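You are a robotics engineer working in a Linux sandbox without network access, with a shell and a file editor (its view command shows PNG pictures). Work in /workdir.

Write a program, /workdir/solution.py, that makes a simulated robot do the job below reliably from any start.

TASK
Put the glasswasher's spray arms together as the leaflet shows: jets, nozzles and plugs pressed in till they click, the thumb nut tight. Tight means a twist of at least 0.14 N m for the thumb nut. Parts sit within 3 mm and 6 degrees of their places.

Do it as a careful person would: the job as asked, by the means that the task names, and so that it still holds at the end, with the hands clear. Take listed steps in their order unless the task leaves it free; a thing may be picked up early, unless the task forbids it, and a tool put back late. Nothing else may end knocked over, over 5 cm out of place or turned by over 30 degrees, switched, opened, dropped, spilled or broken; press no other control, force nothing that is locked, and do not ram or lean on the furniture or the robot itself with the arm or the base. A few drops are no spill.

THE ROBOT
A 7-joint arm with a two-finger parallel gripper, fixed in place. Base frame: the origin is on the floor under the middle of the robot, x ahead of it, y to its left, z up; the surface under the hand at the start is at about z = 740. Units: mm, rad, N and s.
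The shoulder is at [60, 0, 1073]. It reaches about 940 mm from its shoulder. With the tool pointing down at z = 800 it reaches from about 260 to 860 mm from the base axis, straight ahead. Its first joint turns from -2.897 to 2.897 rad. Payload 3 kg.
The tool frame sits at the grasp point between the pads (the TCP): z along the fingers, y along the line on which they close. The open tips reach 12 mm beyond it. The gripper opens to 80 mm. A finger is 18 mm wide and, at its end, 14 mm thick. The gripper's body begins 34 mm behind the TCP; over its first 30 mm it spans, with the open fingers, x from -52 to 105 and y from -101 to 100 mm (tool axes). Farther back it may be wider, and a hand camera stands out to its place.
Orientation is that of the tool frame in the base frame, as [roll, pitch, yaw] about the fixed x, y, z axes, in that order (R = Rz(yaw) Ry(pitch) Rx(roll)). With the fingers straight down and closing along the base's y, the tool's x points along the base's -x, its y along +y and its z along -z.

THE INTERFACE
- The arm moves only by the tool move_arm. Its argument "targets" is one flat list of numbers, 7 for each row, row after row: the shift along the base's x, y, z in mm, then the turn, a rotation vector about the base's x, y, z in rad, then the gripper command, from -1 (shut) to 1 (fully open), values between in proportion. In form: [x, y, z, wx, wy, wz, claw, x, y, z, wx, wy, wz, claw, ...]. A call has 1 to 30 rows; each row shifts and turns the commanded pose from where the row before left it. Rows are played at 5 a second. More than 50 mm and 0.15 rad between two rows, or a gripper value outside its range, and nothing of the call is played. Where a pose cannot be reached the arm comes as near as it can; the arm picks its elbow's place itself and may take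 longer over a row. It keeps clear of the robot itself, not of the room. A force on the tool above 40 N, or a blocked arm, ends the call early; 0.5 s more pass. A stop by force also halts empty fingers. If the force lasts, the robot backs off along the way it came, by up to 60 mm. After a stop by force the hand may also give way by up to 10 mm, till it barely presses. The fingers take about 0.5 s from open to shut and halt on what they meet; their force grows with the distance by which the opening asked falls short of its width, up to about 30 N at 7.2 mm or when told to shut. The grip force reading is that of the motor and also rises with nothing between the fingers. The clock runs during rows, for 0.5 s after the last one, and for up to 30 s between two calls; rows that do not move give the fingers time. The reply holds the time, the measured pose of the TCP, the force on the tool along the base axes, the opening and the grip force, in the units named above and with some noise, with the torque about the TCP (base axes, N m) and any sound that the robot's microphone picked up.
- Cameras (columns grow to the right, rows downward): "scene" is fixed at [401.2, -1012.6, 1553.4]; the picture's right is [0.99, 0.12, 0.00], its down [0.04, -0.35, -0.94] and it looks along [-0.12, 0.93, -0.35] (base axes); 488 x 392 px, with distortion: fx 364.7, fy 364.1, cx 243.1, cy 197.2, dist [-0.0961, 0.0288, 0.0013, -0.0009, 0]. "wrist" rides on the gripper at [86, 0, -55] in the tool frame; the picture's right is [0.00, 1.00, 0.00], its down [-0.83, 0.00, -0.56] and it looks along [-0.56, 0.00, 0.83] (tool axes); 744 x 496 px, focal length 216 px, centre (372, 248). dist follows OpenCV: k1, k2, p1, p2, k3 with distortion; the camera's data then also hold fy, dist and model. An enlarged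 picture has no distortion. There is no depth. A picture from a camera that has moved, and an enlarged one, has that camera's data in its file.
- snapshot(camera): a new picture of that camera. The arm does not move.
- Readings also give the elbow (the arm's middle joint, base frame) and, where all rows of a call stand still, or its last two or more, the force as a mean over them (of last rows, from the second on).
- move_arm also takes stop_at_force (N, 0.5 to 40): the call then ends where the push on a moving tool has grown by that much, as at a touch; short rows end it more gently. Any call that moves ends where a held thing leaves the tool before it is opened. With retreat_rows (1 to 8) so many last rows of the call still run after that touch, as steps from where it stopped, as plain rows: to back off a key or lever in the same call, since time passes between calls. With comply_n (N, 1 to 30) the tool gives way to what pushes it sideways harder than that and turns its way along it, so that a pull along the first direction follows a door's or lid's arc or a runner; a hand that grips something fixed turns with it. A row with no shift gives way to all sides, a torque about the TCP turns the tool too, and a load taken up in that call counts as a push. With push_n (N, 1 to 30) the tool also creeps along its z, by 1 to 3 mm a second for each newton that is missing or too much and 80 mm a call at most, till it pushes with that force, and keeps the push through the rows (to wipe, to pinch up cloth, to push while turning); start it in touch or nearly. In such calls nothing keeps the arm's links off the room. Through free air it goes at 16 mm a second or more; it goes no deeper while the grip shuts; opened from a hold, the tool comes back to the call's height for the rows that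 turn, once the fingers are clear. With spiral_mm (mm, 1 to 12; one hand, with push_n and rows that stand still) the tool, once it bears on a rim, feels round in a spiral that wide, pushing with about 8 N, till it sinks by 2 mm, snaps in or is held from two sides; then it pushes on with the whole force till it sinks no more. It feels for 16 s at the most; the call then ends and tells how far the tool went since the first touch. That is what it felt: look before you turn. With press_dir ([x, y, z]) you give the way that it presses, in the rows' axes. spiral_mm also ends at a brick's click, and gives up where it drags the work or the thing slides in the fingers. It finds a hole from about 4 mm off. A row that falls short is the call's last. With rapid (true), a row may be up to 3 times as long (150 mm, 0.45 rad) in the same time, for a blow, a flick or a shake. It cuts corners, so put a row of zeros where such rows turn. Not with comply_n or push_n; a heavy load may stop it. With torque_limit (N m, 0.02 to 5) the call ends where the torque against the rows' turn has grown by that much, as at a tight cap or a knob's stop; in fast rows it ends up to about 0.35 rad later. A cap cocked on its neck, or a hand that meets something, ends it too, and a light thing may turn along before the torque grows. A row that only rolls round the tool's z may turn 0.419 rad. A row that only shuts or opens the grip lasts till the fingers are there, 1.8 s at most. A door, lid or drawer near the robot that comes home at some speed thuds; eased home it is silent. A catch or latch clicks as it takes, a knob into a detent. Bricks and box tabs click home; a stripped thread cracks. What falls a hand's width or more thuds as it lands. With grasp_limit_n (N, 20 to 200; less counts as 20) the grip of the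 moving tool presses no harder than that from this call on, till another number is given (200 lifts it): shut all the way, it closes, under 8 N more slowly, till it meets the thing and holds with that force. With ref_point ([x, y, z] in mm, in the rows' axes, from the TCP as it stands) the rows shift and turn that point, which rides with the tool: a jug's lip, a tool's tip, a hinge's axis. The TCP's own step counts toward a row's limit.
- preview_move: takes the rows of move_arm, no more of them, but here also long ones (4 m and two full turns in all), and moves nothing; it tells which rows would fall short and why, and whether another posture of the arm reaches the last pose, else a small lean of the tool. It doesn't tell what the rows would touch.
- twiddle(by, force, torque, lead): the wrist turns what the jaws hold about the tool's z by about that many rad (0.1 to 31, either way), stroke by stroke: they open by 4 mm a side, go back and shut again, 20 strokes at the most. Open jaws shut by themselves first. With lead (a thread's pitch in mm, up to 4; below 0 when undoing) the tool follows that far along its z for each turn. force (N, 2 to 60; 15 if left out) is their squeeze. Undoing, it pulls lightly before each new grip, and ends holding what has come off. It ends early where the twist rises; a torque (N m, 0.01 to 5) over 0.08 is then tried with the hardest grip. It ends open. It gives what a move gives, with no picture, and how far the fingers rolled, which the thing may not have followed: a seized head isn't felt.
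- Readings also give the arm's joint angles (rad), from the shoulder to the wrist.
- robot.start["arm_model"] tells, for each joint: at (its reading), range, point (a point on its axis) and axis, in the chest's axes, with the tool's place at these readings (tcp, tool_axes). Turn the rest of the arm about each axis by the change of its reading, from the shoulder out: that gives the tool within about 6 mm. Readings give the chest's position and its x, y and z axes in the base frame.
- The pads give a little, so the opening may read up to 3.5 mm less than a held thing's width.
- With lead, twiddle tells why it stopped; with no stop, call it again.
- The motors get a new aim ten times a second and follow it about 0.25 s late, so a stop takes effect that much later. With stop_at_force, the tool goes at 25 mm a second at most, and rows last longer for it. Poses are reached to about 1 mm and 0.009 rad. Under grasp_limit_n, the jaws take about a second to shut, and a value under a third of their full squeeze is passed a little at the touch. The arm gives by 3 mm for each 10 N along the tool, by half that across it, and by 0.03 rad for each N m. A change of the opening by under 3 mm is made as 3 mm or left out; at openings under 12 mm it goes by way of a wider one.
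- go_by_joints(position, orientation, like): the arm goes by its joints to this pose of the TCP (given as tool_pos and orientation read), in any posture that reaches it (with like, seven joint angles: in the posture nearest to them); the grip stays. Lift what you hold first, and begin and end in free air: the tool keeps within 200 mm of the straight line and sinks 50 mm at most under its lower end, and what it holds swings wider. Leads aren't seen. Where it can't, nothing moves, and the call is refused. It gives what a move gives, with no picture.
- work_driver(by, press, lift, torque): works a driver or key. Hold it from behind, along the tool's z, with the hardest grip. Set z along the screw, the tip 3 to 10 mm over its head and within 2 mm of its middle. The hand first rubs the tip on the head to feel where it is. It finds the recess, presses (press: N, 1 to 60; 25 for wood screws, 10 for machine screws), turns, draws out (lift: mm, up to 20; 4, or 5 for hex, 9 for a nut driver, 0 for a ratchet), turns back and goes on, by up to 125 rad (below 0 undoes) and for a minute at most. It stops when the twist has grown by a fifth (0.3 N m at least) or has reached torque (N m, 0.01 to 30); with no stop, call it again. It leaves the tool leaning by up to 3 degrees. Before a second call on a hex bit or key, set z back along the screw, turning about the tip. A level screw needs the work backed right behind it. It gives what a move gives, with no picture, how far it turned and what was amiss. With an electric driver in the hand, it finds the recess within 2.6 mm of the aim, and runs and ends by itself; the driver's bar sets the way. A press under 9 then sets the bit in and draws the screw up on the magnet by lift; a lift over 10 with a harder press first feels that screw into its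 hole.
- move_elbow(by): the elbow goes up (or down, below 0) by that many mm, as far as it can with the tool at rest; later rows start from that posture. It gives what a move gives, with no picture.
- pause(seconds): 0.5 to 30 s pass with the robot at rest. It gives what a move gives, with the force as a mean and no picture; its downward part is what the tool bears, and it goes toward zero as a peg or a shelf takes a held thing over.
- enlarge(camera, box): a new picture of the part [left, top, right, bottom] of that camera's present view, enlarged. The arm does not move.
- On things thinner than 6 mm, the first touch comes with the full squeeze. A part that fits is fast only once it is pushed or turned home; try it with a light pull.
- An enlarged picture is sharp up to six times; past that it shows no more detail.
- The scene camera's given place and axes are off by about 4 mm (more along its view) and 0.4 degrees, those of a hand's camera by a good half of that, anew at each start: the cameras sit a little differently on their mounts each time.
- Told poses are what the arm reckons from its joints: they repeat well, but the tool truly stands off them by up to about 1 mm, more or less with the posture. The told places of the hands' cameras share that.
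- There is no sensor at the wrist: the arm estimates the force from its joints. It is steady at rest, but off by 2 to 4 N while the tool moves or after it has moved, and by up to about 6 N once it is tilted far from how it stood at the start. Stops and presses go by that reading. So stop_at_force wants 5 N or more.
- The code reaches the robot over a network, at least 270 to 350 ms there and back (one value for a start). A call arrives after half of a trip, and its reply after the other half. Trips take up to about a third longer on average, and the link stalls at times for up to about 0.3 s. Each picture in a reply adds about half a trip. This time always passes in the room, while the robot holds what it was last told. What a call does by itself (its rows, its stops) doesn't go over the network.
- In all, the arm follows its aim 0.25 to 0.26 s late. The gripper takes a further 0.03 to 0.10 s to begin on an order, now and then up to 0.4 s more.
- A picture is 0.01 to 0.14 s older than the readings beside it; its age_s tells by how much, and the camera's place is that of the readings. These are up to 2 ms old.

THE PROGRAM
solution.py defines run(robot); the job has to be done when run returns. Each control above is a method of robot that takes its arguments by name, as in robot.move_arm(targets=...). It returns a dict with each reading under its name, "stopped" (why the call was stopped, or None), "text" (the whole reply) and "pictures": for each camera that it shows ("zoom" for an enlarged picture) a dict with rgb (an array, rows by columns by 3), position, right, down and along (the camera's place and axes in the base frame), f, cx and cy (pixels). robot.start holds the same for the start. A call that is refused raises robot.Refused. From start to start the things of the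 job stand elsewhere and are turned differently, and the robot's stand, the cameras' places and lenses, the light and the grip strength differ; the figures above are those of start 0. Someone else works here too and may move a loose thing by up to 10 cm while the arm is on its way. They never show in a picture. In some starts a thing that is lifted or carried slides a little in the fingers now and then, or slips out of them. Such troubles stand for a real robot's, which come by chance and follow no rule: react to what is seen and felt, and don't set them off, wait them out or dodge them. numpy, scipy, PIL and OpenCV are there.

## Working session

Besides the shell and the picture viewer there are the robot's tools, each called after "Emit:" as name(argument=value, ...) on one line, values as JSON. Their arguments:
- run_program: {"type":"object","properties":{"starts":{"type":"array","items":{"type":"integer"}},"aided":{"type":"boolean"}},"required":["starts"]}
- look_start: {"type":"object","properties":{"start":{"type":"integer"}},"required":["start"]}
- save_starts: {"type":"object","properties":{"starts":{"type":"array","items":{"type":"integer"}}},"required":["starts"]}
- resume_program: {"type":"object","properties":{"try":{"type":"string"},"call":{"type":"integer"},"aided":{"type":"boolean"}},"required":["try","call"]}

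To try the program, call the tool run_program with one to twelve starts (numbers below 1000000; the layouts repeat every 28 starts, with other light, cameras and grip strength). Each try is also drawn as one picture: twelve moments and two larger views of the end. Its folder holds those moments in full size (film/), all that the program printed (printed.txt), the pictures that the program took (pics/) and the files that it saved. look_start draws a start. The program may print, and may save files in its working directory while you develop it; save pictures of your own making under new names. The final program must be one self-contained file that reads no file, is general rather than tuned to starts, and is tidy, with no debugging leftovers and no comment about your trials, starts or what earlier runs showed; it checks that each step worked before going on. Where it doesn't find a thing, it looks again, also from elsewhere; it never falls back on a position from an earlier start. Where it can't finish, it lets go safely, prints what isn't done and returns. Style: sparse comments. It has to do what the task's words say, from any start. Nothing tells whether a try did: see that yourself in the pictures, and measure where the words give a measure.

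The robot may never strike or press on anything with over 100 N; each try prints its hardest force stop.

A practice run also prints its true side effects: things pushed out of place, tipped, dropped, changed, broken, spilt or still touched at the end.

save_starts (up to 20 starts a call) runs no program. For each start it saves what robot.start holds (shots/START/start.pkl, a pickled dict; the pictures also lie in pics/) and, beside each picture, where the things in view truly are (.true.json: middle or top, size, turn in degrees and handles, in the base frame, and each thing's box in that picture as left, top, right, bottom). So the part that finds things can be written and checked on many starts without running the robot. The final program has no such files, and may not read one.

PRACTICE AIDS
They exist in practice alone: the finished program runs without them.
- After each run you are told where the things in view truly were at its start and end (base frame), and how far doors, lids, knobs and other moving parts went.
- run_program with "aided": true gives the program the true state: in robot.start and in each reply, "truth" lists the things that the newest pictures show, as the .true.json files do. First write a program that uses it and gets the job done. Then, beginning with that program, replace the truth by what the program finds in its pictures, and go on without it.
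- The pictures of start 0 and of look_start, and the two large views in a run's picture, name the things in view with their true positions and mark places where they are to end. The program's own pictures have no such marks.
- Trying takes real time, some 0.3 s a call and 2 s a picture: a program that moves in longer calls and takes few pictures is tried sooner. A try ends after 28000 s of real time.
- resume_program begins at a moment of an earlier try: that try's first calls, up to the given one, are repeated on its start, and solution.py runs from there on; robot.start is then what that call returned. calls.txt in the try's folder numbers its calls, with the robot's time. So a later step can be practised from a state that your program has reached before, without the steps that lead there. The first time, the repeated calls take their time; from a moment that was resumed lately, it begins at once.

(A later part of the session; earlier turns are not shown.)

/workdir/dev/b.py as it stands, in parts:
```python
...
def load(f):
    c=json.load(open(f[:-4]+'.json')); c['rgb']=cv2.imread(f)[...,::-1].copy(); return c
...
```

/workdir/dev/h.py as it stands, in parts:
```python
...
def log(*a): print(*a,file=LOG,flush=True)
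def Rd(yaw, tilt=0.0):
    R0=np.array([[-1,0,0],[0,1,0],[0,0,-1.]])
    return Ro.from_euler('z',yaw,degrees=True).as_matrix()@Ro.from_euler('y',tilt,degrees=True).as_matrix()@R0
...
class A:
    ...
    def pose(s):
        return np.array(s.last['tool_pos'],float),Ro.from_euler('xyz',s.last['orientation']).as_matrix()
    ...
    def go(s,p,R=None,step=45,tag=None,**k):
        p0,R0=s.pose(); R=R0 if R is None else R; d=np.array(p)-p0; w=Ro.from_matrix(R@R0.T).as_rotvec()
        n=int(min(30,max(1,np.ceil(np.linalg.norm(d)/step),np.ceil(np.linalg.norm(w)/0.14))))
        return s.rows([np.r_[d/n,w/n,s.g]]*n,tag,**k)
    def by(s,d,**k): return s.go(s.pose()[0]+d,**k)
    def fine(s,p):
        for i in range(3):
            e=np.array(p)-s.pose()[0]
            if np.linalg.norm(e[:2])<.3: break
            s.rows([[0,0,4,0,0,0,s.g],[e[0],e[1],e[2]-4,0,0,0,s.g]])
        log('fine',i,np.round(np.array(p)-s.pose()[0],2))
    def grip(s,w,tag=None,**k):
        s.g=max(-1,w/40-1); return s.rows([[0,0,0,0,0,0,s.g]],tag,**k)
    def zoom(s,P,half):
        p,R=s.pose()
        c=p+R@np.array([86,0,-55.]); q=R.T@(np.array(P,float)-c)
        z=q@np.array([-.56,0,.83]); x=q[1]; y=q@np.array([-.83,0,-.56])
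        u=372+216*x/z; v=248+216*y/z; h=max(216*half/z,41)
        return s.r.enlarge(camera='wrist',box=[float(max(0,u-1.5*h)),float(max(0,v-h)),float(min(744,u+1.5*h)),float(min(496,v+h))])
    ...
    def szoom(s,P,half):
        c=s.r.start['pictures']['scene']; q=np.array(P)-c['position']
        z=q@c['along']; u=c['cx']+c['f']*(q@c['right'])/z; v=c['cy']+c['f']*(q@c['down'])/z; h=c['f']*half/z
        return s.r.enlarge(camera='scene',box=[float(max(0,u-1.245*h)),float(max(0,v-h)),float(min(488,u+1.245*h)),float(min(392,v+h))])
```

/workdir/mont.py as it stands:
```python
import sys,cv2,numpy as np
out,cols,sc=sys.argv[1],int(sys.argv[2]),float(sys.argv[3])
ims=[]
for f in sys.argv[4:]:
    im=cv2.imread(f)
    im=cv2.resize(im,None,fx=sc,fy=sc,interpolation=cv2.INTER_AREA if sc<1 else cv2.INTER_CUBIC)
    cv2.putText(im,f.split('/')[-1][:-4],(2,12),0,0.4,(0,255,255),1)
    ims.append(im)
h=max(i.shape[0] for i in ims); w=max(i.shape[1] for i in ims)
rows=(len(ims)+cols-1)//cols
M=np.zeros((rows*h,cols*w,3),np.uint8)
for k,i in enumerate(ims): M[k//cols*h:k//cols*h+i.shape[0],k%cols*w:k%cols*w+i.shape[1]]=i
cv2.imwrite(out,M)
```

```bash
cd /workdir; cut -c1-230 runs/009_start0/log.txt; tail -1 runs/009_start0/calls.txt; python3 mont.py pics/m.png 3 0.6 runs/009_start0/pics/*zoom.png
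```

```text
fine 2 [ 0.9  0.3 -1.8]
bush 15.9 [742.0, 372.1, 762.4] [-1.9, -0.8, 16.9] [-0.77, 0.9, 0.04] 38.8 29.9  ['mean force: [-1.07, -0.3, 16.41]']
fine 2 [-29.2  27.5 -20.4]
bush on 30.7 [512.0, 546.9, 871.9] [-1.7, -0.4, 0.5] [0.02, -0.01, -0.02] 38.8 30.2  
bush on 32.0 [512.2, 546.9, 871.4] [-2.9, -1.0, 1.7] [-0.21, -0.05, -0.02] 38.8 29.6 stopped in row 2: the force on the tool changed by as much as was asked; the commanded pose now lies on the row's line, as far along as the tool 
bush on 33.8 [512.4, 546.7, 871.1] [-2.7, -1.7, 2.2] [-0.18, -0.17, -0.04] 38.8 30.6 stopped in row 4: the force on the tool changed by as much as was asked; the commanded pose now lies on the row's line, as far along as the tool 
rel 35.6 [516.7, 542.2, 872.5] [4.3, -7.1, 5.0] [-0.35, 0.06, -0.11] 54.4 0.1  ['mean force: [3.12, -6.15, 4.13]', 'heard: thud']
fine 1 [ 0.1 -0.1 -0.1]
wash 50.0 [289.9, 710.2, 797.1] [-0.6, -2.1, 2.3] [-0.08, 0.09, 0.01] 21.6 29.4  ['mean force: [-1.03, -2.11, 2.04]']
lift 51.4 [289.6, 709.6, 827.0] [-0.3, -1.0, 0.8] [0.02, 0.08, -0.06] 22.0 30.3  
w 52.7 [289.5, 709.9, 827.2] [-1.6, -1.7, 0.4] [0.12, -0.05, -0.01] 22.0 29.6  ['mean force: [-1.62, -1.62, 0.42]']
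fine 2 [-0.2  0.6  1.1]
arm on 67.1 [483.8, 573.9, 908.0] [1.2, -0.5, -1.1] [0.19, -0.17, -0.03] 22.0 30.1 stopped in row 15: the force on the tool changed by as much as was asked; the commanded pose now lies on the row's line, as far along as the tool g
arm on 69.6 [483.6, 574.1, 884.2] [0.7, -1.0, -1.0] [0.16, -0.26, -0.01] 22.0 29.4 stopped in row 8: the force on the tool changed by as much as was asked; the commanded pose now lies on the row's line, as far along as the tool go
arm on 71.7 [483.7, 574.1, 880.5] [3.3, -1.0, 0.2] [0.17, -0.18, 0.04] 22.0 30.0 stopped in row 7: the force on the tool changed by as much as was asked; the commanded pose now lies on the row's line, as far along as the tool got 
rel 73.4 [483.6, 574.2, 880.6] [-0.3, -0.5, 2.7] [-0.07, 0.08, 0.05] 40.0 0.1  ['mean force: [-0.23, -1.24, 2.55]']
53 85.2 s move_arm
```

View /workdir/pics/m.png

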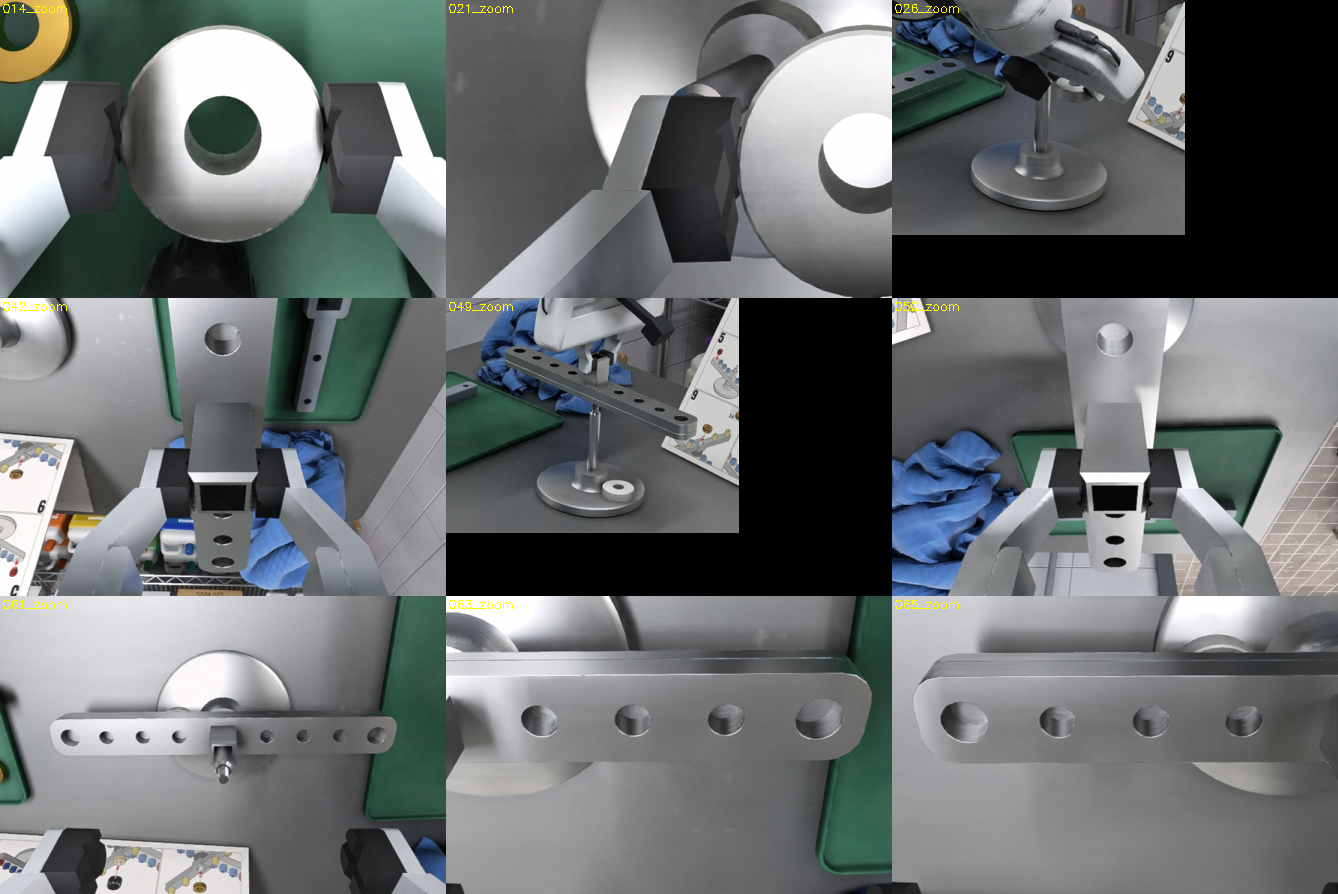

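```bash
cd /workdir; cat dev/h.py - > solution.py <<'E'
def run(robot):
    a=A(robot); rng=np.random.default_rng(0); L=[]
    a.go([420,480,950],Rd(45,20)); a.by([0,0,-10])
    cmd,Rc=a.pose()
    def t(tag,rows,**k):
        nonlocal cmd,Rc
        rows=[np.r_[r,np.zeros(6-len(r)),1] for r in rows]
        for r in rows: cmd=cmd+r[:3]; Rc=Ro.from_rotvec(r[3:6]).as_matrix()@Rc
        a.rows(rows,**k); p,R=a.pose()
        L.append((tag,p-cmd,Ro.from_matrix(R@Rc.T).as_rotvec(),a.last['force']))
    for i in range(8):
        e=lambda: np.r_[rng.normal(size=2)*.5,0]
        t('up20',[e()+[0,0,20]])
        t('dn10',[e()+[0,0,-10]])
        t('dn1x10',[e()+[0,0,-1]]+[[0,0,-1]]*9)
        t('wig',[[0,0,4],e()+[0,0,-4]])
        t('wig0',[e()+[0,0,4],[0,0,0],[0,0,-4]])
        t('up3',[e()+[0,0,3]])
        t('dn3',[e()+[0,0,-3]])
        t('rot',[[0,0,0,0,0,.04],np.r_[0,0,0,e()*.01+[0,0,-.04]]])
        t('up6s',[e()+[0,0,2],[0,0,2],[0,0,2]],stop_at_force=20)
        t('dn6s',[e()+[0,0,-2],[0,0,-2],[0,0,-2]],stop_at_force=20)
    pickle.dump(L,open('L.pkl','wb'))
    a.go([600,470,920],Rd(-50,0)); a.go([600,470,920],Rd(-135,40)); log(a.last['text']); a.go([482,574,920]); log(a.last['text'])
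E
```

```text
(no output)
```

Emit:
run_program(starts=[0], aided=true)

```text
start 0: the program ran to its end; ended at 124 s after 85 calls; force stops 0; side effects: none; picture: runs/010_start0/film.png
truly, at the start (base frame, mm): spray arm hub middle [484.0, 575.0, 806.0], turned 6.0 degrees; wash arm middle [291.0, 711.0, 772.0], turned 48.0 degrees; rinse arm middle [217.0, 778.0, 753.0], turned 48.0 degrees; bearing bush middle [745.0, 373.0, 750.0], turned 105.0 degrees; arm spacer middle [759.0, 279.0, 754.0], turned 31.0 degrees; thrust washer middle [713.0, 431.0, 749.0], turned -77.0 degrees; wash jet middle [806.0, 194.0, 752.0], turned 133.0 degrees; wash jet middle [583.0, 209.0, 761.0], turned -45.0 degrees; wash jet middle [773.0, 216.0, 754.0], turned -63.0 degrees; wash jet middle [615.0, 241.0, 761.0], turned -45.0 degrees; wash jet middle [770.0, 157.0, 752.0], turned -92.0 degrees; wash jet middle [532.0, 326.0, 752.0], turned -115.0 degrees; end plug middle [844.0, 322.0, 756.0], turned 79.0 degrees; end plug middle [629.0, 393.0, 763.0], turned 79.0 degrees; rinse nozzle middle [556.0, 191.0, 752.0], turned 75.0 degrees; rinse nozzle middle [713.0, 147.0, 752.0], turned 130.0 degrees
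truly, at the end (base frame, mm): spray arm hub middle [484.0, 575.0, 806.0], turned 6.0 degrees; wash arm middle [291.0, 711.0, 772.0], turned 48.0 degrees; rinse arm middle [217.0, 778.0, 753.0], turned 48.0 degrees; bearing bush middle [745.0, 373.0, 750.0], turned 105.0 degrees; arm spacer middle [759.0, 279.0, 754.0], turned 31.0 degrees; thrust washer middle [713.0, 431.0, 749.0], turned -77.0 degrees; wash jet middle [806.0, 194.0, 752.0], turned 133.0 degrees; wash jet middle [583.0, 209.0, 761.0], turned -45.0 degrees; wash jet middle [773.0, 216.0, 754.0], turned -63.0 degrees; wash jet middle [615.0, 241.0, 761.0], turned -45.0 degrees; wash jet middle [770.0, 157.0, 752.0], turned -92.0 degrees; wash jet middle [532.0, 326.0, 752.0], turned -115.0 degrees; end plug middle [844.0, 322.0, 756.0], turned 79.0 degrees; end plug middle [629.0, 393.0, 763.0], turned 79.0 degrees; rinse nozzle middle [556.0, 191.0, 752.0], turned 75.0 degrees; rinse nozzle middle [713.0, 147.0, 752.0], turned 130.0 degrees
```

```bash
cd /workdir; cat runs/010_start0/log.txt | grep -v chest; python3 - <<'E'
import pickle,numpy as np
L=pickle.load(open('runs/010_start0/L.pkl','rb'))
np.set_printoptions(precision=2,suppress=True,linewidth=200)
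for tag in dict.fromkeys(l[0] for l in L):
    P=np.array([l[1] for l in L if l[0]==tag]); W=np.array([l[2] for l in L if l[0]==tag])*1000;F=np.array([l[3] for l in L if l[0]==tag])
    print(tag,P.mean(0),P.std(0),W.mean(0),W.std(0),F.mean(0),F.std(0))
print(np.array([np.r_[l[1],l[2]*1000] for l in L[:20]]))
E
```

```text
clock: 122.0
tool_pos: [600.1, 469.6, 920.9]
orientation: [3.133, -0.696, 0.796]
force: [-0.7, -1.1, 1.5]
moment: [-0.07, 0.11, 0.13]
width: 80.0
gripper_force: 0.1
joint angles: [1.054, 0.592, -0.25, 1.85, 1.304, 0.07, 1.963]
elbow: [197.1, 201.0, 1291.1]
joints allow a turn about the tool's z of: [0.0, -6.283]
clock: 124.1
tool_pos: [518.1, 540.2, 919.6]
orientation: [3.138, -0.707, 0.798]
force: [-2.4, -1.3, 2.9]
moment: [-0.21, 0.14, 0.0]
width: 80.0
gripper_force: 0.1
joint angles: [1.696, 0.778, -0.812, 1.85, 1.607, 0.246, 2.07]
elbow: [86.0, 268.0, 1258.0]
out of reach, approached as far as the arm can: row 3 (row 3: joint 7 at its end (1 is at the shoulder); short by 11.0 mm and 0.017 rad)
joints allow a turn about the tool's z of: [0.0, -5.76]
up20 [ 0.3   0.17 -0.29] [0.24 0.24 0.35] [-0.79 -1.75 -2.01] [2.29 1.89 2.13] [-0.49 -1.11  1.26] [0.83 0.73 0.85]
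dn10 [ 0.29  0.1  -0.36] [0.46 0.19 0.19] [-1.32 -1.22 -2.  ] [2.58 2.29 2.13] [-0.14 -0.86  2.  ] [0.96 0.82 0.4 ]
dn1x10 [ 0.16  0.28 -0.25] [0.27 0.24 0.11] [-1.32 -1.22 -2.01] [2.16 2.44 2.13] [-0.74 -1.07  1.89] [0.85 0.78 0.62]
wig [ 0.36  0.25 -0.1 ] [0.43 0.3  0.27] [-1.05 -1.49 -2.01] [2.07 2.43 2.13] [-0.65 -1.26  1.76] [0.96 0.94 1.06]
wig0 [ 0.3   0.22 -0.13] [0.39 0.25 0.21] [-1.32 -1.22 -2.01] [2.16 2.44 2.13] [-0.51 -1.5   2.08] [0.8  1.23 1.08]
up3 [ 0.23  0.46 -0.08] [0.23 0.27 0.27] [-0.79 -1.75 -2.01] [2.18 2.04 2.13] [-0.49 -1.16  1.39] [0.49 0.85 1.14]
dn3 [ 0.15  0.4  -0.33] [0.21 0.31 0.27] [-1.32 -1.22 -2.01] [2.16 2.44 2.13] [-0.81 -0.65  1.79] [0.66 0.85 0.88]
rot [ 0.15  0.2  -0.3 ] [0.18 0.25 0.32] [-1.36 -1.69 -2.82] [3.07 2.43 2.21] [-0.5  -1.68  1.87] [0.7  1.14 0.63]
up6s [ 0.36  0.34 -0.13] [0.29 0.15 0.29] [-0.48 -2.23 -2.66] [2.53 2.08 2.21] [-0.93 -0.61  0.8 ] [0.72 0.89 0.63]
dn6s [ 0.36  0.26 -0.36] [0.33 0.17 0.27] [-0.67 -1.71 -2.74] [2.66 2.8  2.22] [-0.54 -1.14  2.16] [1.31 0.72 0.93]
[[-0.06 -0.03  0.1   0.    0.    0.  ]
 [-0.18 -0.19 -0.3   1.42 -1.41 -0.  ]
 [ 0.28  0.43 -0.2   0.    0.    0.  ]
 [ 0.63 -0.04 -0.2   0.    0.    0.  ]
 [ 0.68  0.49 -0.1   0.    0.    0.  ]
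 [ 0.3   0.87  0.1   1.42 -1.41 -0.  ]
 [ 0.16  0.68 -0.3   0.    0.    0.  ]
 [ 0.16  0.48 -0.3  -1.99  2.27 -2.52]
 [ 0.53  0.34 -0.1  -0.58  0.86 -2.52]
 [ 0.43  0.52 -0.2  -0.67  3.6  -3.22]
 [ 0.39 -0.17  0.   -0.58  0.86 -2.52]
 [-0.38  0.06 -0.6  -1.99  2.27 -2.52]
 [-0.23  0.01 -0.2  -1.99  2.27 -2.52]
 [ 0.14  0.47 -0.2  -1.99  2.27 -2.52]
 [ 0.27  0.36 -0.2  -1.99  2.27 -2.52]
 [ 0.08  0.57  0.1  -0.58  0.86 -2.52]
 [ 0.16  0.1  -0.2  -1.99  2.27 -2.52]
 [ 0.16  0.2   0.   -3.1   0.52 -2.52]
 [ 0.58  0.36  0.1  -1.69 -0.89 -0.52]
 [-0.31  0.11 -0.7  -3.1   0.52 -0.52]]
```

```bash
cd /workdir; cat > dev/ik.py <<'E'
import numpy as np,pickle
from scipy.spatial.transform import Rotation as Ro
d=pickle.load(open('shots/0/start.pkl','rb')); m=d['arm_model']
C=np.array(d['chest axes']).T; o=np.array(d['chest position'])
PT=np.array(m['point'])@C.T+o; AX=np.array(m['axis'])@C.T; AX/=np.linalg.norm(AX,axis=1)[:,None]
TCP=C@m['tcp']+o; TR=C@np.array(m['tool_axes']).T; AT=np.array(m['at']); LIM=np.array(m['range'])
def fk(q):
    R=np.eye(3); t=np.zeros(3); P=[];A=[]
    for i in range(7):
        P.append(R@PT[i]+t);A.append(R@AX[i]); Q=Ro.from_rotvec(AX[i]*(q[i]-AT[i])).as_matrix(); t=t+R@(PT[i]-Q@PT[i]); R=R@Q
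    p=R@TCP+t; P=np.array(P);A=np.array(A)
    return p,R@TR,np.r_[np.cross(A,p-P).T/1000,A.T],P
def track(q,p1,R1,n=30,W=np.ones(7),pull=0,q0=None):
    p0,R0,*_=fk(q); w=Ro.from_matrix(R1@R0.T).as_rotvec(); q=np.array(q)
    for k in range(1,n+1):
        for _ in range(2):
            p,R,J,_=fk(q); e=np.r_[(p0+(p1-p0)*k/n-p)/1000,Ro.from_matrix(Ro.from_rotvec(w*k/n).as_matrix()@R0@R.T).as_rotvec()]
            Ji=W[:,None]*J.T@np.linalg.inv(J*W@J.T+1e-5*np.eye(6)); q=q+Ji@e
            if pull: q+=(np.eye(7)-Ji@J)@(q0-q)*pull
    return q
if __name__=='__main__':
  np.set_printoptions(precision=3,suppress=True,linewidth=200)
  import re
  for f in('runs/004_start0/printed.txt','runs/005_start0/printed.txt'):
    t=open(f).read(); g=lambda k:[np.array(eval(x)) for x in re.findall(k+r': (\[.*\])',t)]
    q=AT
    for p,r,qq in zip(g('tool_pos'),g('orientation'),g('joint angles')):
        R=Ro.from_euler('xyz',r).as_matrix()
        print(qq,track(q,p,R)-qq,fk(qq)[0]-p); q=qq
  print(fk(np.array([0,0,0,0,0,0,0.]))[3], fk(np.zeros(7))[:2])
E
python3 dev/ik.py
```

```text
[ 0.937  0.096 -0.208  2.061  0.024  0.986 -0.066] [ 0.041  0.002 -0.041 -0.     0.005  0.    -0.004] [ 0.374 -0.438  0.453]
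[ 0.908  0.309 -0.223  1.991  0.216  0.461 -0.257] [-0.044 -0.004  0.043  0.002 -0.026 -0.002  0.016] [-0.494  1.264  0.166]
[ 0.723  0.515 -0.326  1.651  0.     1.417 -0.375] [ 0.026  0.006 -0.033 -0.001  0.017 -0.    -0.012] [-0.362  0.028  0.284]
[ 1.004  0.648 -0.159  1.272  0.124  1.679  0.052] [-0.003  0.001  0.002 -0.004 -0.     0.003  0.002] [-0.527  0.126 -0.383]
[1.265 1.166 0.049 0.497 0.175 1.873 0.525] [ 0.018 -0.015 -0.058  0.027  0.048 -0.009 -0.013] [0.383 0.156 0.674]
[ 0.935  0.101 -0.208  2.053  0.031  0.997 -0.079] [ 0.042 -0.    -0.042  0.001  0.005 -0.001 -0.004] [ 0.042 -0.064 -0.251]
[ 0.873  0.168 -0.182  2.037  0.178  0.393 -0.218] [ 0.016  0.    -0.017  0.     0.006  0.    -0.006] [-0.343  0.54  -0.158]
[ 0.895  0.25   0.003  2.332  0.396  0.302 -0.756] [-0.034 -0.001  0.033  0.001 -0.021 -0.003  0.016] [ 0.097 -0.755 -0.782]
[ 1.08   0.216 -0.199  2.124  0.051  0.81   0.07 ] [ 0.011  0.002 -0.011 -0.     0.004  0.    -0.003] [ 0.219 -0.068  0.567]
[ 0.667  0.784 -0.258  1.485  0.236  0.909 -0.452] [-0.019 -0.004  0.024 -0.001 -0.021 -0.002  0.01 ] [-0.619 -0.039 -0.801]
[ 0.593  0.559 -0.265  1.976  0.244  0.634 -0.616] [ 0.016  0.002 -0.017 -0.001  0.016 -0.    -0.012] [-0.639 -0.057 -0.49 ]
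[[  60.       0.112 1073.1  ]
 [  60.       0.112 1073.1  ]
 [  59.953    0.146 1389.067]
 [ 142.477    0.099 1389.153]
 [  59.978    0.164 1773.189]
 [  59.978    0.164 1773.189]
 [ -28.049    0.084 1880.226]] (array([ -28.007,    0.128, 1980.226]), array([[ 1., -0., -0.],
       [ 0.,  1.,  0.],
       [ 0., -0.,  1.]]))
```

```bash
cd /workdir; cat dev/h.py - > solution.py <<'E'
def run(robot):
    a=A(robot); H=np.array([483.2,574.3,0])
    def Z(p,z): return np.array([p[0],p[1],z])
    def press(tag,p,z0,z1):
        a.go(Z(p,z0+25),step=20); a.fine(Z(p,z0+3)); a.zoom(Z(p,z0-10),25)
        a.go(Z(p,z1),step=.7,stop_at_force=7,tag=tag)
        for i in range(8):
            a.by([0,0,-1.3],tag=tag+' push')
            if 'click' in a.last['text'] or a.last['force'][2]>30: break
        a.by([0,0,-1.3],tag=tag+' more'); a.by([0,0,2],tag='relax')
    B=[743.0,372.4]
    a.go([560,330,950],Rd(100,0)); a.go([650,330,900],Rd(200,40)); a.grip(54); a.go(Z(B,790),Rd(245,40)); a.go(Z(B,762),step=12); a.fine(Z(B,760)); a.grip(0,'bush')
    a.by([0,0,60]); 
    a.go([600,470,920]); a.go(Z(H,895),Rd(230,40)); a.fine(Z(H,892)); a.zoom(Z(H,875),30); log(a.last['joint angles'])
    a.by([0,0,-40],step=2,stop_at_force=8,tag='bush on'); a.go(Z(H,800),step=4,stop_at_force=8,tag='bush on');a.go(Z(H,785),step=1,stop_at_force=8,tag='bush on')
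    a.grip(54,'rel'); a.by(-a.pose()[1][:,2]*60); a.by([0,0,110])
    W=[290.0,710.3]
    a.go([330,560,960],Rd(120,0)); a.go(Z(W,850),Rd(47.75,0)); a.grip(40); a.go(Z(W,800),step=15); a.fine(Z(W,797)); a.grip(0,'wash')
    a.by([0,0,160],step=25)
    a.go(Z(H,945),Rd(135,0),step=20); a.fine(Z(H,932))
    a.by([0,0,-35],step=2,stop_at_force=15,tag='arm on'); a.go(Z(H,850),step=4,stop_at_force=15,tag='arm on');a.go(Z(H,839),step=1,stop_at_force=8,tag='arm on')
    a.grip(40,'rel'); a.by([0,0,80])
    e=np.array([1,-1,0])/2**.5
    J=[531.3,325.2]
    a.go(Z(J,900),Rd(135)); a.grip(32); a.go(Z(J,790)); a.fine(Z(J,762)); a.grip(0,'jet'); a.by([0,0,130])
    a.go(Z(H+e*106,890),Rd(135)); press('jet1',H+e*106,830,815); a.grip(32,'rel'); a.by([0,0,70]); a.zoom(Z(H+e*106,810),50)
    J=[628.3,393.0]
    a.go(Z(J,900),Rd(45)); a.grip(36); a.go(Z(J,800)); a.fine(Z(J,772)); a.grip(0,'plug'); a.by([0,0,130])
    a.go(Z(H+e*139,890),Rd(135)); press('plug',H+e*139,830,815); a.grip(36,'rel'); a.by([0,0,70]); a.zoom(Z(H+e*106,810),50)
    a.szoom(Z(H,810),130)
E
```

```text
(no output)
```

Emit:
run_program(starts=[0], aided=true)

```text
start 0: the program ran to its end; ended at 153 s after 91 calls; force stops 0; side effects: none; picture: runs/011_start0/film.png
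truly, at the start (base frame, mm): spray arm hub middle [484.0, 575.0, 806.0], turned 6.0 degrees; wash arm middle [291.0, 711.0, 772.0], turned 48.0 degrees; rinse arm middle [217.0, 778.0, 753.0], turned 48.0 degrees; bearing bush middle [745.0, 373.0, 750.0], turned 105.0 degrees; arm spacer middle [759.0, 279.0, 754.0], turned 31.0 degrees; thrust washer middle [713.0, 431.0, 749.0], turned -77.0 degrees; wash jet middle [806.0, 194.0, 752.0], turned 133.0 degrees; wash jet middle [583.0, 209.0, 761.0], turned -45.0 degrees; wash jet middle [773.0, 216.0, 754.0], turned -63.0 degrees; wash jet middle [615.0, 241.0, 761.0], turned -45.0 degrees; wash jet middle [770.0, 157.0, 752.0], turned -92.0 degrees; wash jet middle [532.0, 326.0, 752.0], turned -115.0 degrees; end plug middle [844.0, 322.0, 756.0], turned 79.0 degrees; end plug middle [629.0, 393.0, 763.0], turned 79.0 degrees; rinse nozzle middle [556.0, 191.0, 752.0], turned 75.0 degrees; rinse nozzle middle [713.0, 147.0, 752.0], turned 130.0 degrees
truly, at the end (base frame, mm): spray arm hub middle [484.0, 575.0, 806.0], turned 6.0 degrees; wash arm middle [484.0, 576.0, 816.0], turned 134.0 degrees; rinse arm middle [217.0, 778.0, 753.0], turned 48.0 degrees; bearing bush middle [484.0, 575.0, 782.0], turned 93.0 degrees; arm spacer middle [759.0, 279.0, 754.0], turned 31.0 degrees; thrust washer middle [713.0, 431.0, 749.0], turned -77.0 degrees; wash jet middle [806.0, 194.0, 752.0], turned 133.0 degrees; wash jet middle [583.0, 209.0, 761.0], turned -45.0 degrees; wash jet middle [773.0, 216.0, 754.0], turned -63.0 degrees; wash jet middle [615.0, 241.0, 761.0], turned -45.0 degrees; wash jet middle [770.0, 157.0, 752.0], turned -92.0 degrees; wash jet middle [532.0, 326.0, 752.0], turned -115.0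 degrees; end plug middle [844.0, 322.0, 756.0], turned 79.0 degrees; end plug middle [581.0, 476.0, 812.0], turned 178.0 degrees; rinse nozzle middle [556.0, 191.0, 752.0], turned 75.0 degrees; rinse nozzle middle [713.0, 147.0, 752.0], turned 130.0 degrees
```

```bash
cd /workdir; sed 's/the force on the tool changed by as much as was asked; the commanded pose now lies on the row.s line, as far along as the tool got/F/g' runs/011_start0/log.txt | cut -c1-230; tail -1 runs/011_start0/calls.txt; python3 mont.py pics/m.png 3 0.6 runs/011_start0/pics/*zoom.png
```

```text
fine 2 [ 0.5 -0.1 -0.1]
bush 17.5 [742.6, 372.5, 760.2] [-1.5, -1.5, 2.9] [-0.13, 0.02, 0.12] 38.4 29.9  ['mean force: [-1.36, -1.55, 2.84]']
fine 2 [-0.1 -0.4  0. ]
[0.433, 0.689, 0.443, 1.799, -1.602, 0.157, -1.791]
bush on 31.6 [483.4, 574.4, 852.7] [-0.3, -3.1, 0.1] [0.06, 0.06, 0.21] 38.4 29.8  
bush on 35.2 [483.0, 574.5, 798.7] [-0.5, 0.4, 1.5] [-0.26, 0.02, -0.03] 38.4 29.7  
bush on 38.1 [482.9, 574.3, 792.2] [-2.7, -1.5, 3.9] [-0.18, 0.12, -0.03] 38.4 30.1 stopped in row 10: F ["stopped in row 10: F"]
rel 39.4 [482.9, 574.4, 792.1] [-2.9, -1.3, 3.5] [-0.19, 0.1, -0.05] 54.4 0.0  ['mean force: [-2.85, -1.45, 3.47]']
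fine 1 [ 0.1  0.2 -0.4]
wash 53.6 [289.9, 710.1, 797.2] [-2.6, -1.2, 0.4] [0.03, -0.15, -0.11] 22.0 30.2  ['mean force: [-2.53, -1.09, 0.58]']
fine 2 [-0.1  0.   0.1]
arm on 66.2 [483.9, 573.9, 898.5] [1.6, -0.2, 1.0] [0.12, -0.09, 0.18] 22.0 30.0  
arm on 69.6 [483.8, 574.3, 850.1] [2.8, 0.1, 0.5] [0.28, -0.14, -0.03] 22.0 30.1  
arm on 71.7 [484.0, 574.2, 846.2] [2.6, -0.7, -0.2] [0.17, -0.08, -0.04] 22.0 30.2 stopped in row 6: F ["stopped in row 6: F"]
rel 73.3 [484.0, 574.2, 846.1] [-0.6, -1.3, 2.2] [-0.02, 0.07, 0.02] 40.0 0.1  ['mean force: [-0.55, -1.85, 1.75]']
fine 0 [  0.2  -0.2 -27.4]
jet 80.8 [530.9, 325.2, 789.3] [-0.4, -1.0, 1.9] [0.12, 0.09, 0.09] 0.0 23.0  ['mean force: [-0.33, -1.13, 1.92]']
fine 2 [ 0.35  0.15 -0.2 ]
jet1 95.7 [558.6, 499.6, 818.2] [0.6, -1.7, 2.6] [0.06, 0.22, 0.01] 0.0 23.5 stopped in row 27: F ["stopped in row 27: F"]
jet1 push 96.8 [558.7, 499.7, 818.2] [-0.4, -1.5, 4.0] [0.06, 0.15, -0.01] 0.0 24.2  
jet1 push 97.8 [558.9, 499.9, 818.1] [0.3, -1.4, 8.8] [-0.01, 0.31, 0.06] 0.0 23.3  
jet1 push 98.9 [558.9, 499.9, 818.0] [1.1, -1.7, 10.4] [-0.02, 0.3, 0.04] 0.0 23.0  
jet1 push 99.9 [559.0, 500.0, 818.0] [0.9, -2.2, 11.9] [-0.01, 0.31, 0.07] 0.0 23.2  
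jet1 push 101.0 [559.2, 500.3, 817.8] [0.9, -2.4, 13.7] [0.0, 0.35, 0.1] 0.0 23.4  
jet1 push 102.2 [559.4, 500.5, 817.7] [-0.1, -1.5, 16.8] [-0.04, 0.38, 0.12] 0.0 23.2  
jet1 push 103.3 [559.4, 500.4, 817.7] [0.9, -2.0, 18.4] [0.0, 0.38, 0.08] 0.0 23.4  
jet1 push 104.4 [559.8, 500.7, 817.4] [0.0, -2.1, 20.0] [-0.02, 0.28, 0.1] 0.0 23.7  
jet1 more 105.5 [559.9, 500.9, 817.3] [-0.2, -2.4, 21.7] [-0.02, 0.28, 0.14] 0.0 23.1  
relax 106.5 [559.9, 500.9, 817.4] [0.0, -2.3, 18.7] [0.02, 0.2, 0.11] 0.0 23.1  
rel 108.1 [560.0, 500.8, 818.2] [0.0, -1.0, 7.0] [-0.02, 0.11, 0.06] 32.0 0.1  ['mean force: [-0.21, -1.14, 6.27]']
fine 2 [ 0.5 -0.4  0. ]
plug 121.3 [627.8, 393.5, 772.2] [-3.5, 0.2, 3.1] [-0.1, -0.24, -0.07] 23.2 29.8  ['mean force: [-3.33, 0.26, 3.07]']
fine 2 [-0.31  0.41 -0.2 ]
plug 137.8 [582.0, 476.2, 818.0] [0.8, -1.8, 7.3] [0.06, 0.12, 0.02] 22.4 30.3  
plug push 138.8 [582.2, 476.5, 817.8] [1.4, -2.4, 8.8] [0.12, 0.11, 0.0] 22.4 29.8  
plug push 140.0 [582.5, 476.8, 817.8] [0.4, -1.9, 11.9] [0.12, 0.1, 0.01] 22.4 29.7  
plug push 141.1 [583.2, 477.4, 817.6] [-0.5, -1.3, 13.1] [0.06, 0.09, 0.03] 22.4 30.1  
plug push 142.1 [583.3, 477.6, 817.5] [0.3, -1.7, 14.6] [0.04, 0.11, 0.02] 22.4 30.4  
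plug push 143.2 [583.7, 477.8, 817.1] [0.0, -1.8, 15.0] [0.03, 0.04, 0.07] 22.4 30.2  
plug push 144.2 [583.4, 477.5, 817.3] [-1.0, -0.9, 18.4] [0.04, -0.05, 0.05] 22.4 29.9  
plug push 145.2 [583.9, 478.0, 816.8] [-0.2, -1.5, 19.1] [0.03, -0.04, 0.01] 22.4 29.7  
plug push 146.4 [583.9, 478.0, 816.6] [-0.2, -1.7, 20.6] [0.04, 0.01, 0.03] 22.4 30.0  
plug more 147.4 [584.2, 477.9, 816.1] [-0.3, -1.9, 22.5] [0.03, 0.04, 0.08] 22.4 30.3  
relax 148.5 [584.0, 478.1, 816.4] [-1.5, -2.0, 20.0] [0.16, -0.09, 0.04] 22.4 30.1  
rel 150.9 [584.6, 478.6, 818.1] [-0.9, -1.0, 2.1] [0.01, 0.1, 0.05] 35.6 0.0  ['mean force: [-0.93, -1.09, 2.19]']
91 152.9 s enlarge
```

View /workdir/pics/m.png

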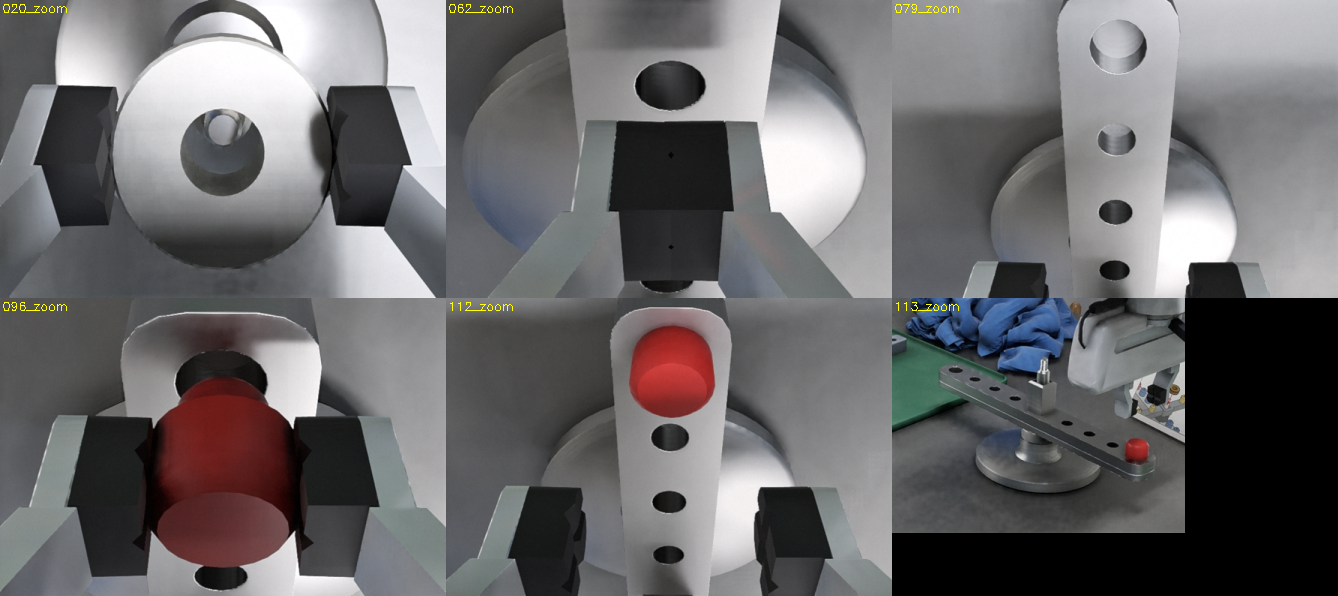

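```bash
cd /workdir; tail -7 runs/011_start0/calls.txt; sed -i 's/if np.linalg.norm(e\[:2\])<.3: break/if np.linalg.norm(e[:2])<.4 and abs(e[2])<.7: break/; s/s.rows(\[\[0,0,4,0,0,0,s.g\],\[e\[0\],e\[1\],e\[2\]-4,0,0,0,s.g\]\])/s.rows([[0,0,2,0,0,0,s.g],[e[0],e[1],e[2]-2,0,0,0,s.g]])/' dev/h.py
sed -i "s/l\['stopped'\] or '',\[t for t in l\['text'\].split('\\\\n') if not t.startswith(SKIP)\]/(l['stopped'] or '')[:45],[t for t in l['text'].split('\\\\n') if not t.startswith(SKIP+('stopped','mean f'))]/" dev/h.py; grep -n "def note" -A1 dev/h.py | tail -1
cat dev/h.py - > solution.py <<'E'
def run(robot):
    a=A(robot); H=np.array([483.2,574.3,0])
    def Z(p,z): return np.array([p[0],p[1],z])
    for i in range(8):
        a.by([0,0,-1.3],tag='push')
        if 'click' in a.last['text'] or a.last['force'][2]>35: break
    a.zoom(a.pose()[0]-[0,0,10],25)
    a.by([0,0,10],tag='relax'); a.by([0,0,6],tag='relax');a.by([0,0,4],tag='relax'); a.by([0,0,3],tag='pull')
    a.grip(36,'rel'); a.by([0,0,70]); a.zoom(a.pose()[0]-[0,0,70],50)
    e=np.array([1,-1,0])/2**.5
    J=[531.3,325.2]
    a.go(Z(J,900),Rd(135)); a.grip(32); a.go(Z(J,790)); a.go(Z(J,764),step=12); a.fine(Z(J,762)); a.grip(0,'jet'); a.by([0,0,130])
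    a.go(Z(H+e*106,890),Rd(135)); a.zoom(Z(H+e*106,808),60)
    a.go(Z(H+e*106,836),step=20); a.fine(Z(H+e*106,833)); a.zoom(Z(H+e*106,815),25)
    a.go(Z(H+e*106,810),step=.8,stop_at_force=7,tag='jet')
    for i in range(20):
        a.by([0,0,-1.3],tag='push')
        if 'click' in a.last['text'] or a.last['force'][2]>35: break
    a.by([0,0,10],tag='relax')
    a.grip(32,'rel'); a.by([0,0,70]); a.zoom(Z(H+e*106,810),50)
E
```

```text
85 146.4 s move_arm
86 147.4 s move_arm
87 148.5 s move_arm
88 150.9 s move_arm
89 152.1 s move_arm
90 152.5 s enlarge
91 152.9 s enlarge
15-        l=s.last; log(tag,l['clock'],l['tool_pos'],l['force'],l['moment'],l['width'],l['gripper_force'],(l['stopped'] or '')[:45],[t for t in l['text'].split('\n') if not t.startswith(SKIP+('stopped','mean f'))] or '')
```

Emit:
resume_program(try="011_start0", call=86, aided=true)

```text
start 0: the program ran to its end; ended at 214 s after 55 calls; force stops 0; side effects: none; picture: runs/012_start0/film.png
truly, at the start (base frame, mm): spray arm hub middle [484.0, 575.0, 806.0], turned 6.0 degrees; wash arm middle [291.0, 711.0, 772.0], turned 48.0 degrees; rinse arm middle [217.0, 778.0, 753.0], turned 48.0 degrees; bearing bush middle [745.0, 373.0, 750.0], turned 105.0 degrees; arm spacer middle [759.0, 279.0, 754.0], turned 31.0 degrees; thrust washer middle [713.0, 431.0, 749.0], turned -77.0 degrees; wash jet middle [806.0, 194.0, 752.0], turned 133.0 degrees; wash jet middle [583.0, 209.0, 761.0], turned -45.0 degrees; wash jet middle [773.0, 216.0, 754.0], turned -63.0 degrees; wash jet middle [615.0, 241.0, 761.0], turned -45.0 degrees; wash jet middle [770.0, 157.0, 752.0], turned -92.0 degrees; wash jet middle [532.0, 326.0, 752.0], turned -115.0 degrees; end plug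 middle [844.0, 322.0, 756.0], turned 79.0 degrees; end plug middle [629.0, 393.0, 763.0], turned 79.0 degrees; rinse nozzle middle [556.0, 191.0, 752.0], turned 75.0 degrees; rinse nozzle middle [713.0, 147.0, 752.0], turned 130.0 degrees
truly, at the end (base frame, mm): spray arm hub middle [484.0, 576.0, 806.0], turned 5.0 degrees; wash arm middle [484.0, 576.0, 816.0], turned 135.0 degrees; rinse arm middle [217.0, 778.0, 753.0], turned 48.0 degrees; arm spacer middle [759.0, 279.0, 754.0], turned 31.0 degrees; thrust washer middle [713.0, 431.0, 749.0], turned -77.0 degrees; wash jet middle [806.0, 194.0, 752.0], turned 133.0 degrees; wash jet middle [583.0, 209.0, 761.0], turned -45.0 degrees; wash jet middle [773.0, 216.0, 754.0], turned -63.0 degrees; wash jet middle [615.0, 241.0, 761.0], turned -45.0 degrees; wash jet middle [770.0, 157.0, 752.0], turned -92.0 degrees; wash jet middle [558.0, 501.0, 812.0], turned -118.0 degrees; end plug middle [844.0, 322.0, 756.0], turned 79.0 degrees; end plug middle [581.0, 477.0, 812.0], turned 180.0 degrees; rinse nozzle middle [556.0, 191.0, 752.0], turned 75.0 degrees; rinse nozzle middle [713.0, 147.0, 752.0], turned 130.0 degrees; rinse nozzle middle [632.0, 113.0, 753.0], turned 73.0 degrees
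```

```bash
cd /workdir; R=$(ls -d runs/* | tail -1); echo $R; cat $R/log.txt | cut -c1-230; tail -1 $R/calls.txt; python3 mont.py pics/m.png 3 0.6 $R/pics/*zoom.png
```

```text
runs/012_start0
push 148.5 [584.7, 478.1, 815.5] [0.5, -2.6, 23.1] [0.07, 0.21, 0.04] 22.4 30.0  
push 149.5 [585.1, 477.6, 815.0] [1.7, -2.1, 25.0] [-0.07, 0.25, 0.0] 22.4 29.8  
push 150.5 [585.4, 477.7, 814.7] [1.6, -3.3, 25.8] [-0.03, 0.28, 0.07] 22.4 29.7  
push 151.6 [586.1, 476.8, 813.7] [3.0, -3.3, 27.2] [-0.13, 0.31, 0.07] 22.4 30.4  
push 152.6 [586.9, 476.3, 812.7] [4.8, -5.9, 27.9] [0.18, 0.46, 0.11] 22.4 30.6  
push 153.7 [587.0, 476.2, 812.4] [5.7, -6.6, 28.7] [0.18, 0.49, 0.11] 22.4 30.0  
push 154.7 [587.6, 475.6, 811.4] [5.8, -6.2, 28.9] [0.02, 0.38, 0.11] 22.4 30.0  
push 155.7 [588.5, 475.6, 810.4] [4.9, -7.4, 29.7] [0.03, 0.27, 0.14] 22.4 30.4  
relax 157.3 [584.6, 477.6, 815.3] [2.2, -1.8, 24.8] [0.13, 0.18, 0.0] 22.4 30.3  
relax 158.3 [582.8, 477.1, 817.2] [0.6, -1.4, 15.2] [0.07, 0.04, -0.07] 22.4 30.1  
relax 159.4 [582.4, 477.0, 817.7] [-0.6, -2.3, 11.0] [0.15, 0.01, -0.1] 22.4 30.2  
pull 160.4 [581.7, 475.9, 818.2] [0.0, -1.0, 7.0] [0.02, 0.06, -0.09] 22.4 29.8  
rel 161.9 [581.7, 476.0, 818.4] [-0.5, -1.1, 2.1] [0.07, 0.05, -0.1] 35.6 0.3  
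fine 2 [-0.1 -0.9  0. ]
jet 174.7 [531.5, 326.1, 762.0] [-2.1, -2.8, 2.4] [0.13, -0.06, -0.04] 19.6 30.5  
fine 2 [0.25 0.05 0.2 ]
jet 189.3 [557.6, 499.9, 820.6] [-2.6, 0.8, 1.9] [0.08, 0.02, 0.0] 19.2 29.9 stopped in row 21: the force on the tool chan 
push 190.3 [557.3, 499.6, 820.5] [-3.6, 0.1, 3.7] [0.25, 0.0, 0.01] 19.2 30.1  
push 191.3 [557.7, 500.1, 820.2] [-2.5, 0.2, 7.4] [0.14, 0.04, 0.01] 19.2 29.8  
push 192.4 [558.0, 500.3, 820.1] [-2.6, 0.0, 8.8] [0.14, 0.0, 0.0] 19.6 29.5  
push 193.4 [558.5, 500.6, 820.0] [-3.2, 1.8, 10.4] [0.03, -0.07, 0.01] 19.6 29.8  
push 194.5 [559.0, 501.0, 819.9] [-3.2, 1.9, 13.0] [-0.1, -0.03, 0.01] 19.6 29.8  
push 195.5 [558.7, 500.8, 819.8] [-3.9, 1.6, 13.5] [-0.09, -0.01, 0.03] 19.6 29.9  
push 196.6 [559.0, 501.0, 819.5] [-3.6, 1.4, 16.4] [-0.08, 0.0, 0.04] 19.6 30.4  
push 197.6 [558.9, 501.5, 818.6] [-2.9, 0.2, 17.4] [0.17, 0.14, 0.06] 19.6 30.1  ['heard: snap']
push 198.7 [559.1, 501.7, 818.5] [-3.7, 0.7, 18.5] [0.13, 0.11, 0.06] 19.6 29.8  
push 199.7 [559.0, 501.5, 818.5] [-2.4, 0.6, 20.0] [0.1, 0.15, 0.04] 19.6 30.2  
push 200.7 [559.8, 502.2, 818.4] [-1.1, -0.3, 23.2] [0.15, 0.34, 0.02] 19.6 29.6  
push 201.8 [560.2, 502.6, 818.4] [-1.5, 0.4, 25.0] [0.09, 0.28, 0.0] 19.6 30.4  
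push 202.9 [560.1, 502.4, 818.3] [-1.5, 2.3, 26.0] [0.01, 0.19, -0.04] 19.6 30.0  
push 203.9 [560.4, 503.0, 818.0] [-2.4, 1.6, 26.8] [0.09, 0.04, -0.02] 19.6 29.6  
push 205.0 [560.5, 503.0, 817.9] [-2.9, 1.4, 28.7] [0.09, 0.03, 0.01] 19.6 29.6  
push 206.0 [561.4, 503.5, 817.9] [-3.9, 1.4, 31.6] [0.01, -0.08, 0.0] 19.6 30.2  
push 207.1 [561.6, 503.6, 817.8] [-3.2, 0.9, 33.8] [-0.01, -0.08, 0.0] 19.6 30.6  
push 208.2 [561.8, 503.2, 817.5] [-2.1, 0.1, 33.6] [0.07, -0.06, 0.05] 19.6 30.2  
push 209.2 [561.9, 503.0, 817.2] [-1.9, -0.4, 35.8] [0.07, -0.03, 0.03] 19.6 30.1  
relax 210.2 [560.1, 502.5, 817.7] [-2.6, 2.7, 21.2] [-0.15, 0.01, 0.05] 19.6 29.8  
rel 212.6 [560.3, 502.5, 818.5] [-1.5, -0.4, 1.9] [-0.07, 0.03, 0.01] 31.6 0.1  
141 214.1 s enlarge
```

```bash
cd /workdir; cat dev/h.py - > solution.py <<'E'
def run(robot):
    a=A(robot); H=np.array([483.2,574.3,0])
    def Z(p,z): return np.array([p[0],p[1],z])
    e=np.array([1,-1,0])/2**.5
    a.by([0,0,30]); a.grip(80)
    a.go(Z(H+e*150,930),Rd(45,0))
    P=Z(H+e*122,810)
    a.go(P+[-30,-30,75],Rd(45,-35)); a.zoom(P,25)
    a.go(P+[-30,-30,45],Rd(45,-35)); a.zoom(P,25)
    a.by([0,0,70]); a.go(Z(H+e*139,900),Rd(135,0)); a.grip(0)
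    a.go(Z(H+e*139,842),step=20); a.go(Z(H+e*139,828),step=.8,stop_at_force=7,tag='top')
    for i in range(14):
        a.by([0,0,-1.3],tag='push')
        if 'snap' in a.last['text'] or a.last['force'][2]>35: break
    a.szoom(Z(H,790),100)
    a.by([0,0,30],step=3)
E
```

```text
(no output)
```

Emit:
resume_program(try="012_start0", call=141, aided=true)

```text
start 0: the program crashed; ended at 248 s after 23 calls; force stops 0; side effects: arms plug is still touched; picture: runs/013_start0/film.png
truly, at the start (base frame, mm): spray arm hub middle [484.0, 575.0, 806.0], turned 6.0 degrees; wash arm middle [291.0, 711.0, 772.0], turned 48.0 degrees; rinse arm middle [217.0, 778.0, 753.0], turned 48.0 degrees; bearing bush middle [745.0, 373.0, 750.0], turned 105.0 degrees; arm spacer middle [759.0, 279.0, 754.0], turned 31.0 degrees; thrust washer middle [713.0, 431.0, 749.0], turned -77.0 degrees; wash jet middle [806.0, 194.0, 752.0], turned 133.0 degrees; wash jet middle [583.0, 209.0, 761.0], turned -45.0 degrees; wash jet middle [773.0, 216.0, 754.0], turned -63.0 degrees; wash jet middle [615.0, 241.0, 761.0], turned -45.0 degrees; wash jet middle [770.0, 157.0, 752.0], turned -92.0 degrees; wash jet middle [532.0, 326.0, 752.0], turned -115.0 degrees; end plug middle [844.0, 322.0, 756.0], turned 79.0 degrees; end plug middle [629.0, 393.0, 763.0], turned 79.0 degrees; rinse nozzle middle [556.0, 191.0, 752.0], turned 75.0 degrees; rinse nozzle middle [713.0, 147.0, 752.0], turned 130.0 degrees
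truly, at the end (base frame, mm): spray arm hub middle [485.0, 576.0, 806.0], turned 5.0 degrees; wash arm middle [484.0, 576.0, 816.0], turned 136.0 degrees; rinse arm middle [217.0, 778.0, 753.0], turned 48.0 degrees; arm spacer middle [759.0, 279.0, 754.0], turned 31.0 degrees; thrust washer middle [713.0, 431.0, 749.0], turned -77.0 degrees; wash jet middle [806.0, 194.0, 752.0], turned 133.0 degrees; wash jet middle [583.0, 209.0, 761.0], turned -45.0 degrees; wash jet middle [773.0, 216.0, 754.0], turned -63.0 degrees; wash jet middle [615.0, 241.0, 761.0], turned -45.0 degrees; wash jet middle [770.0, 157.0, 752.0], turned -92.0 degrees; wash jet middle [560.0, 502.0, 809.0], turned -117.0 degrees; end plug middle [844.0, 322.0, 756.0], turned 79.0 degrees; end plug middle [584.0, 479.0, 807.0], turned 180.0 degrees; rinse nozzle middle [556.0, 191.0, 752.0], turned 75.0 degrees; rinse nozzle middle [713.0, 147.0, 752.0], turned 130.0 degrees; rinse nozzle middle [632.0, 113.0, 753.0], turned 73.0 degrees
Traceback (most recent call last):
  File "solution.py", line 61, in run
    a.szoom(Z(H,790),100)
    ~~~~~~~^^^^^^^^^^^^^^
  File "solution.py", line 44, in szoom
    c=s.r.start['pictures']['scene']; q=np.array(P)-c['position']
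      ~~~~~~~~~~~~~~~~~~~~~^^^^^^^^^
KeyError: 'scene'
```

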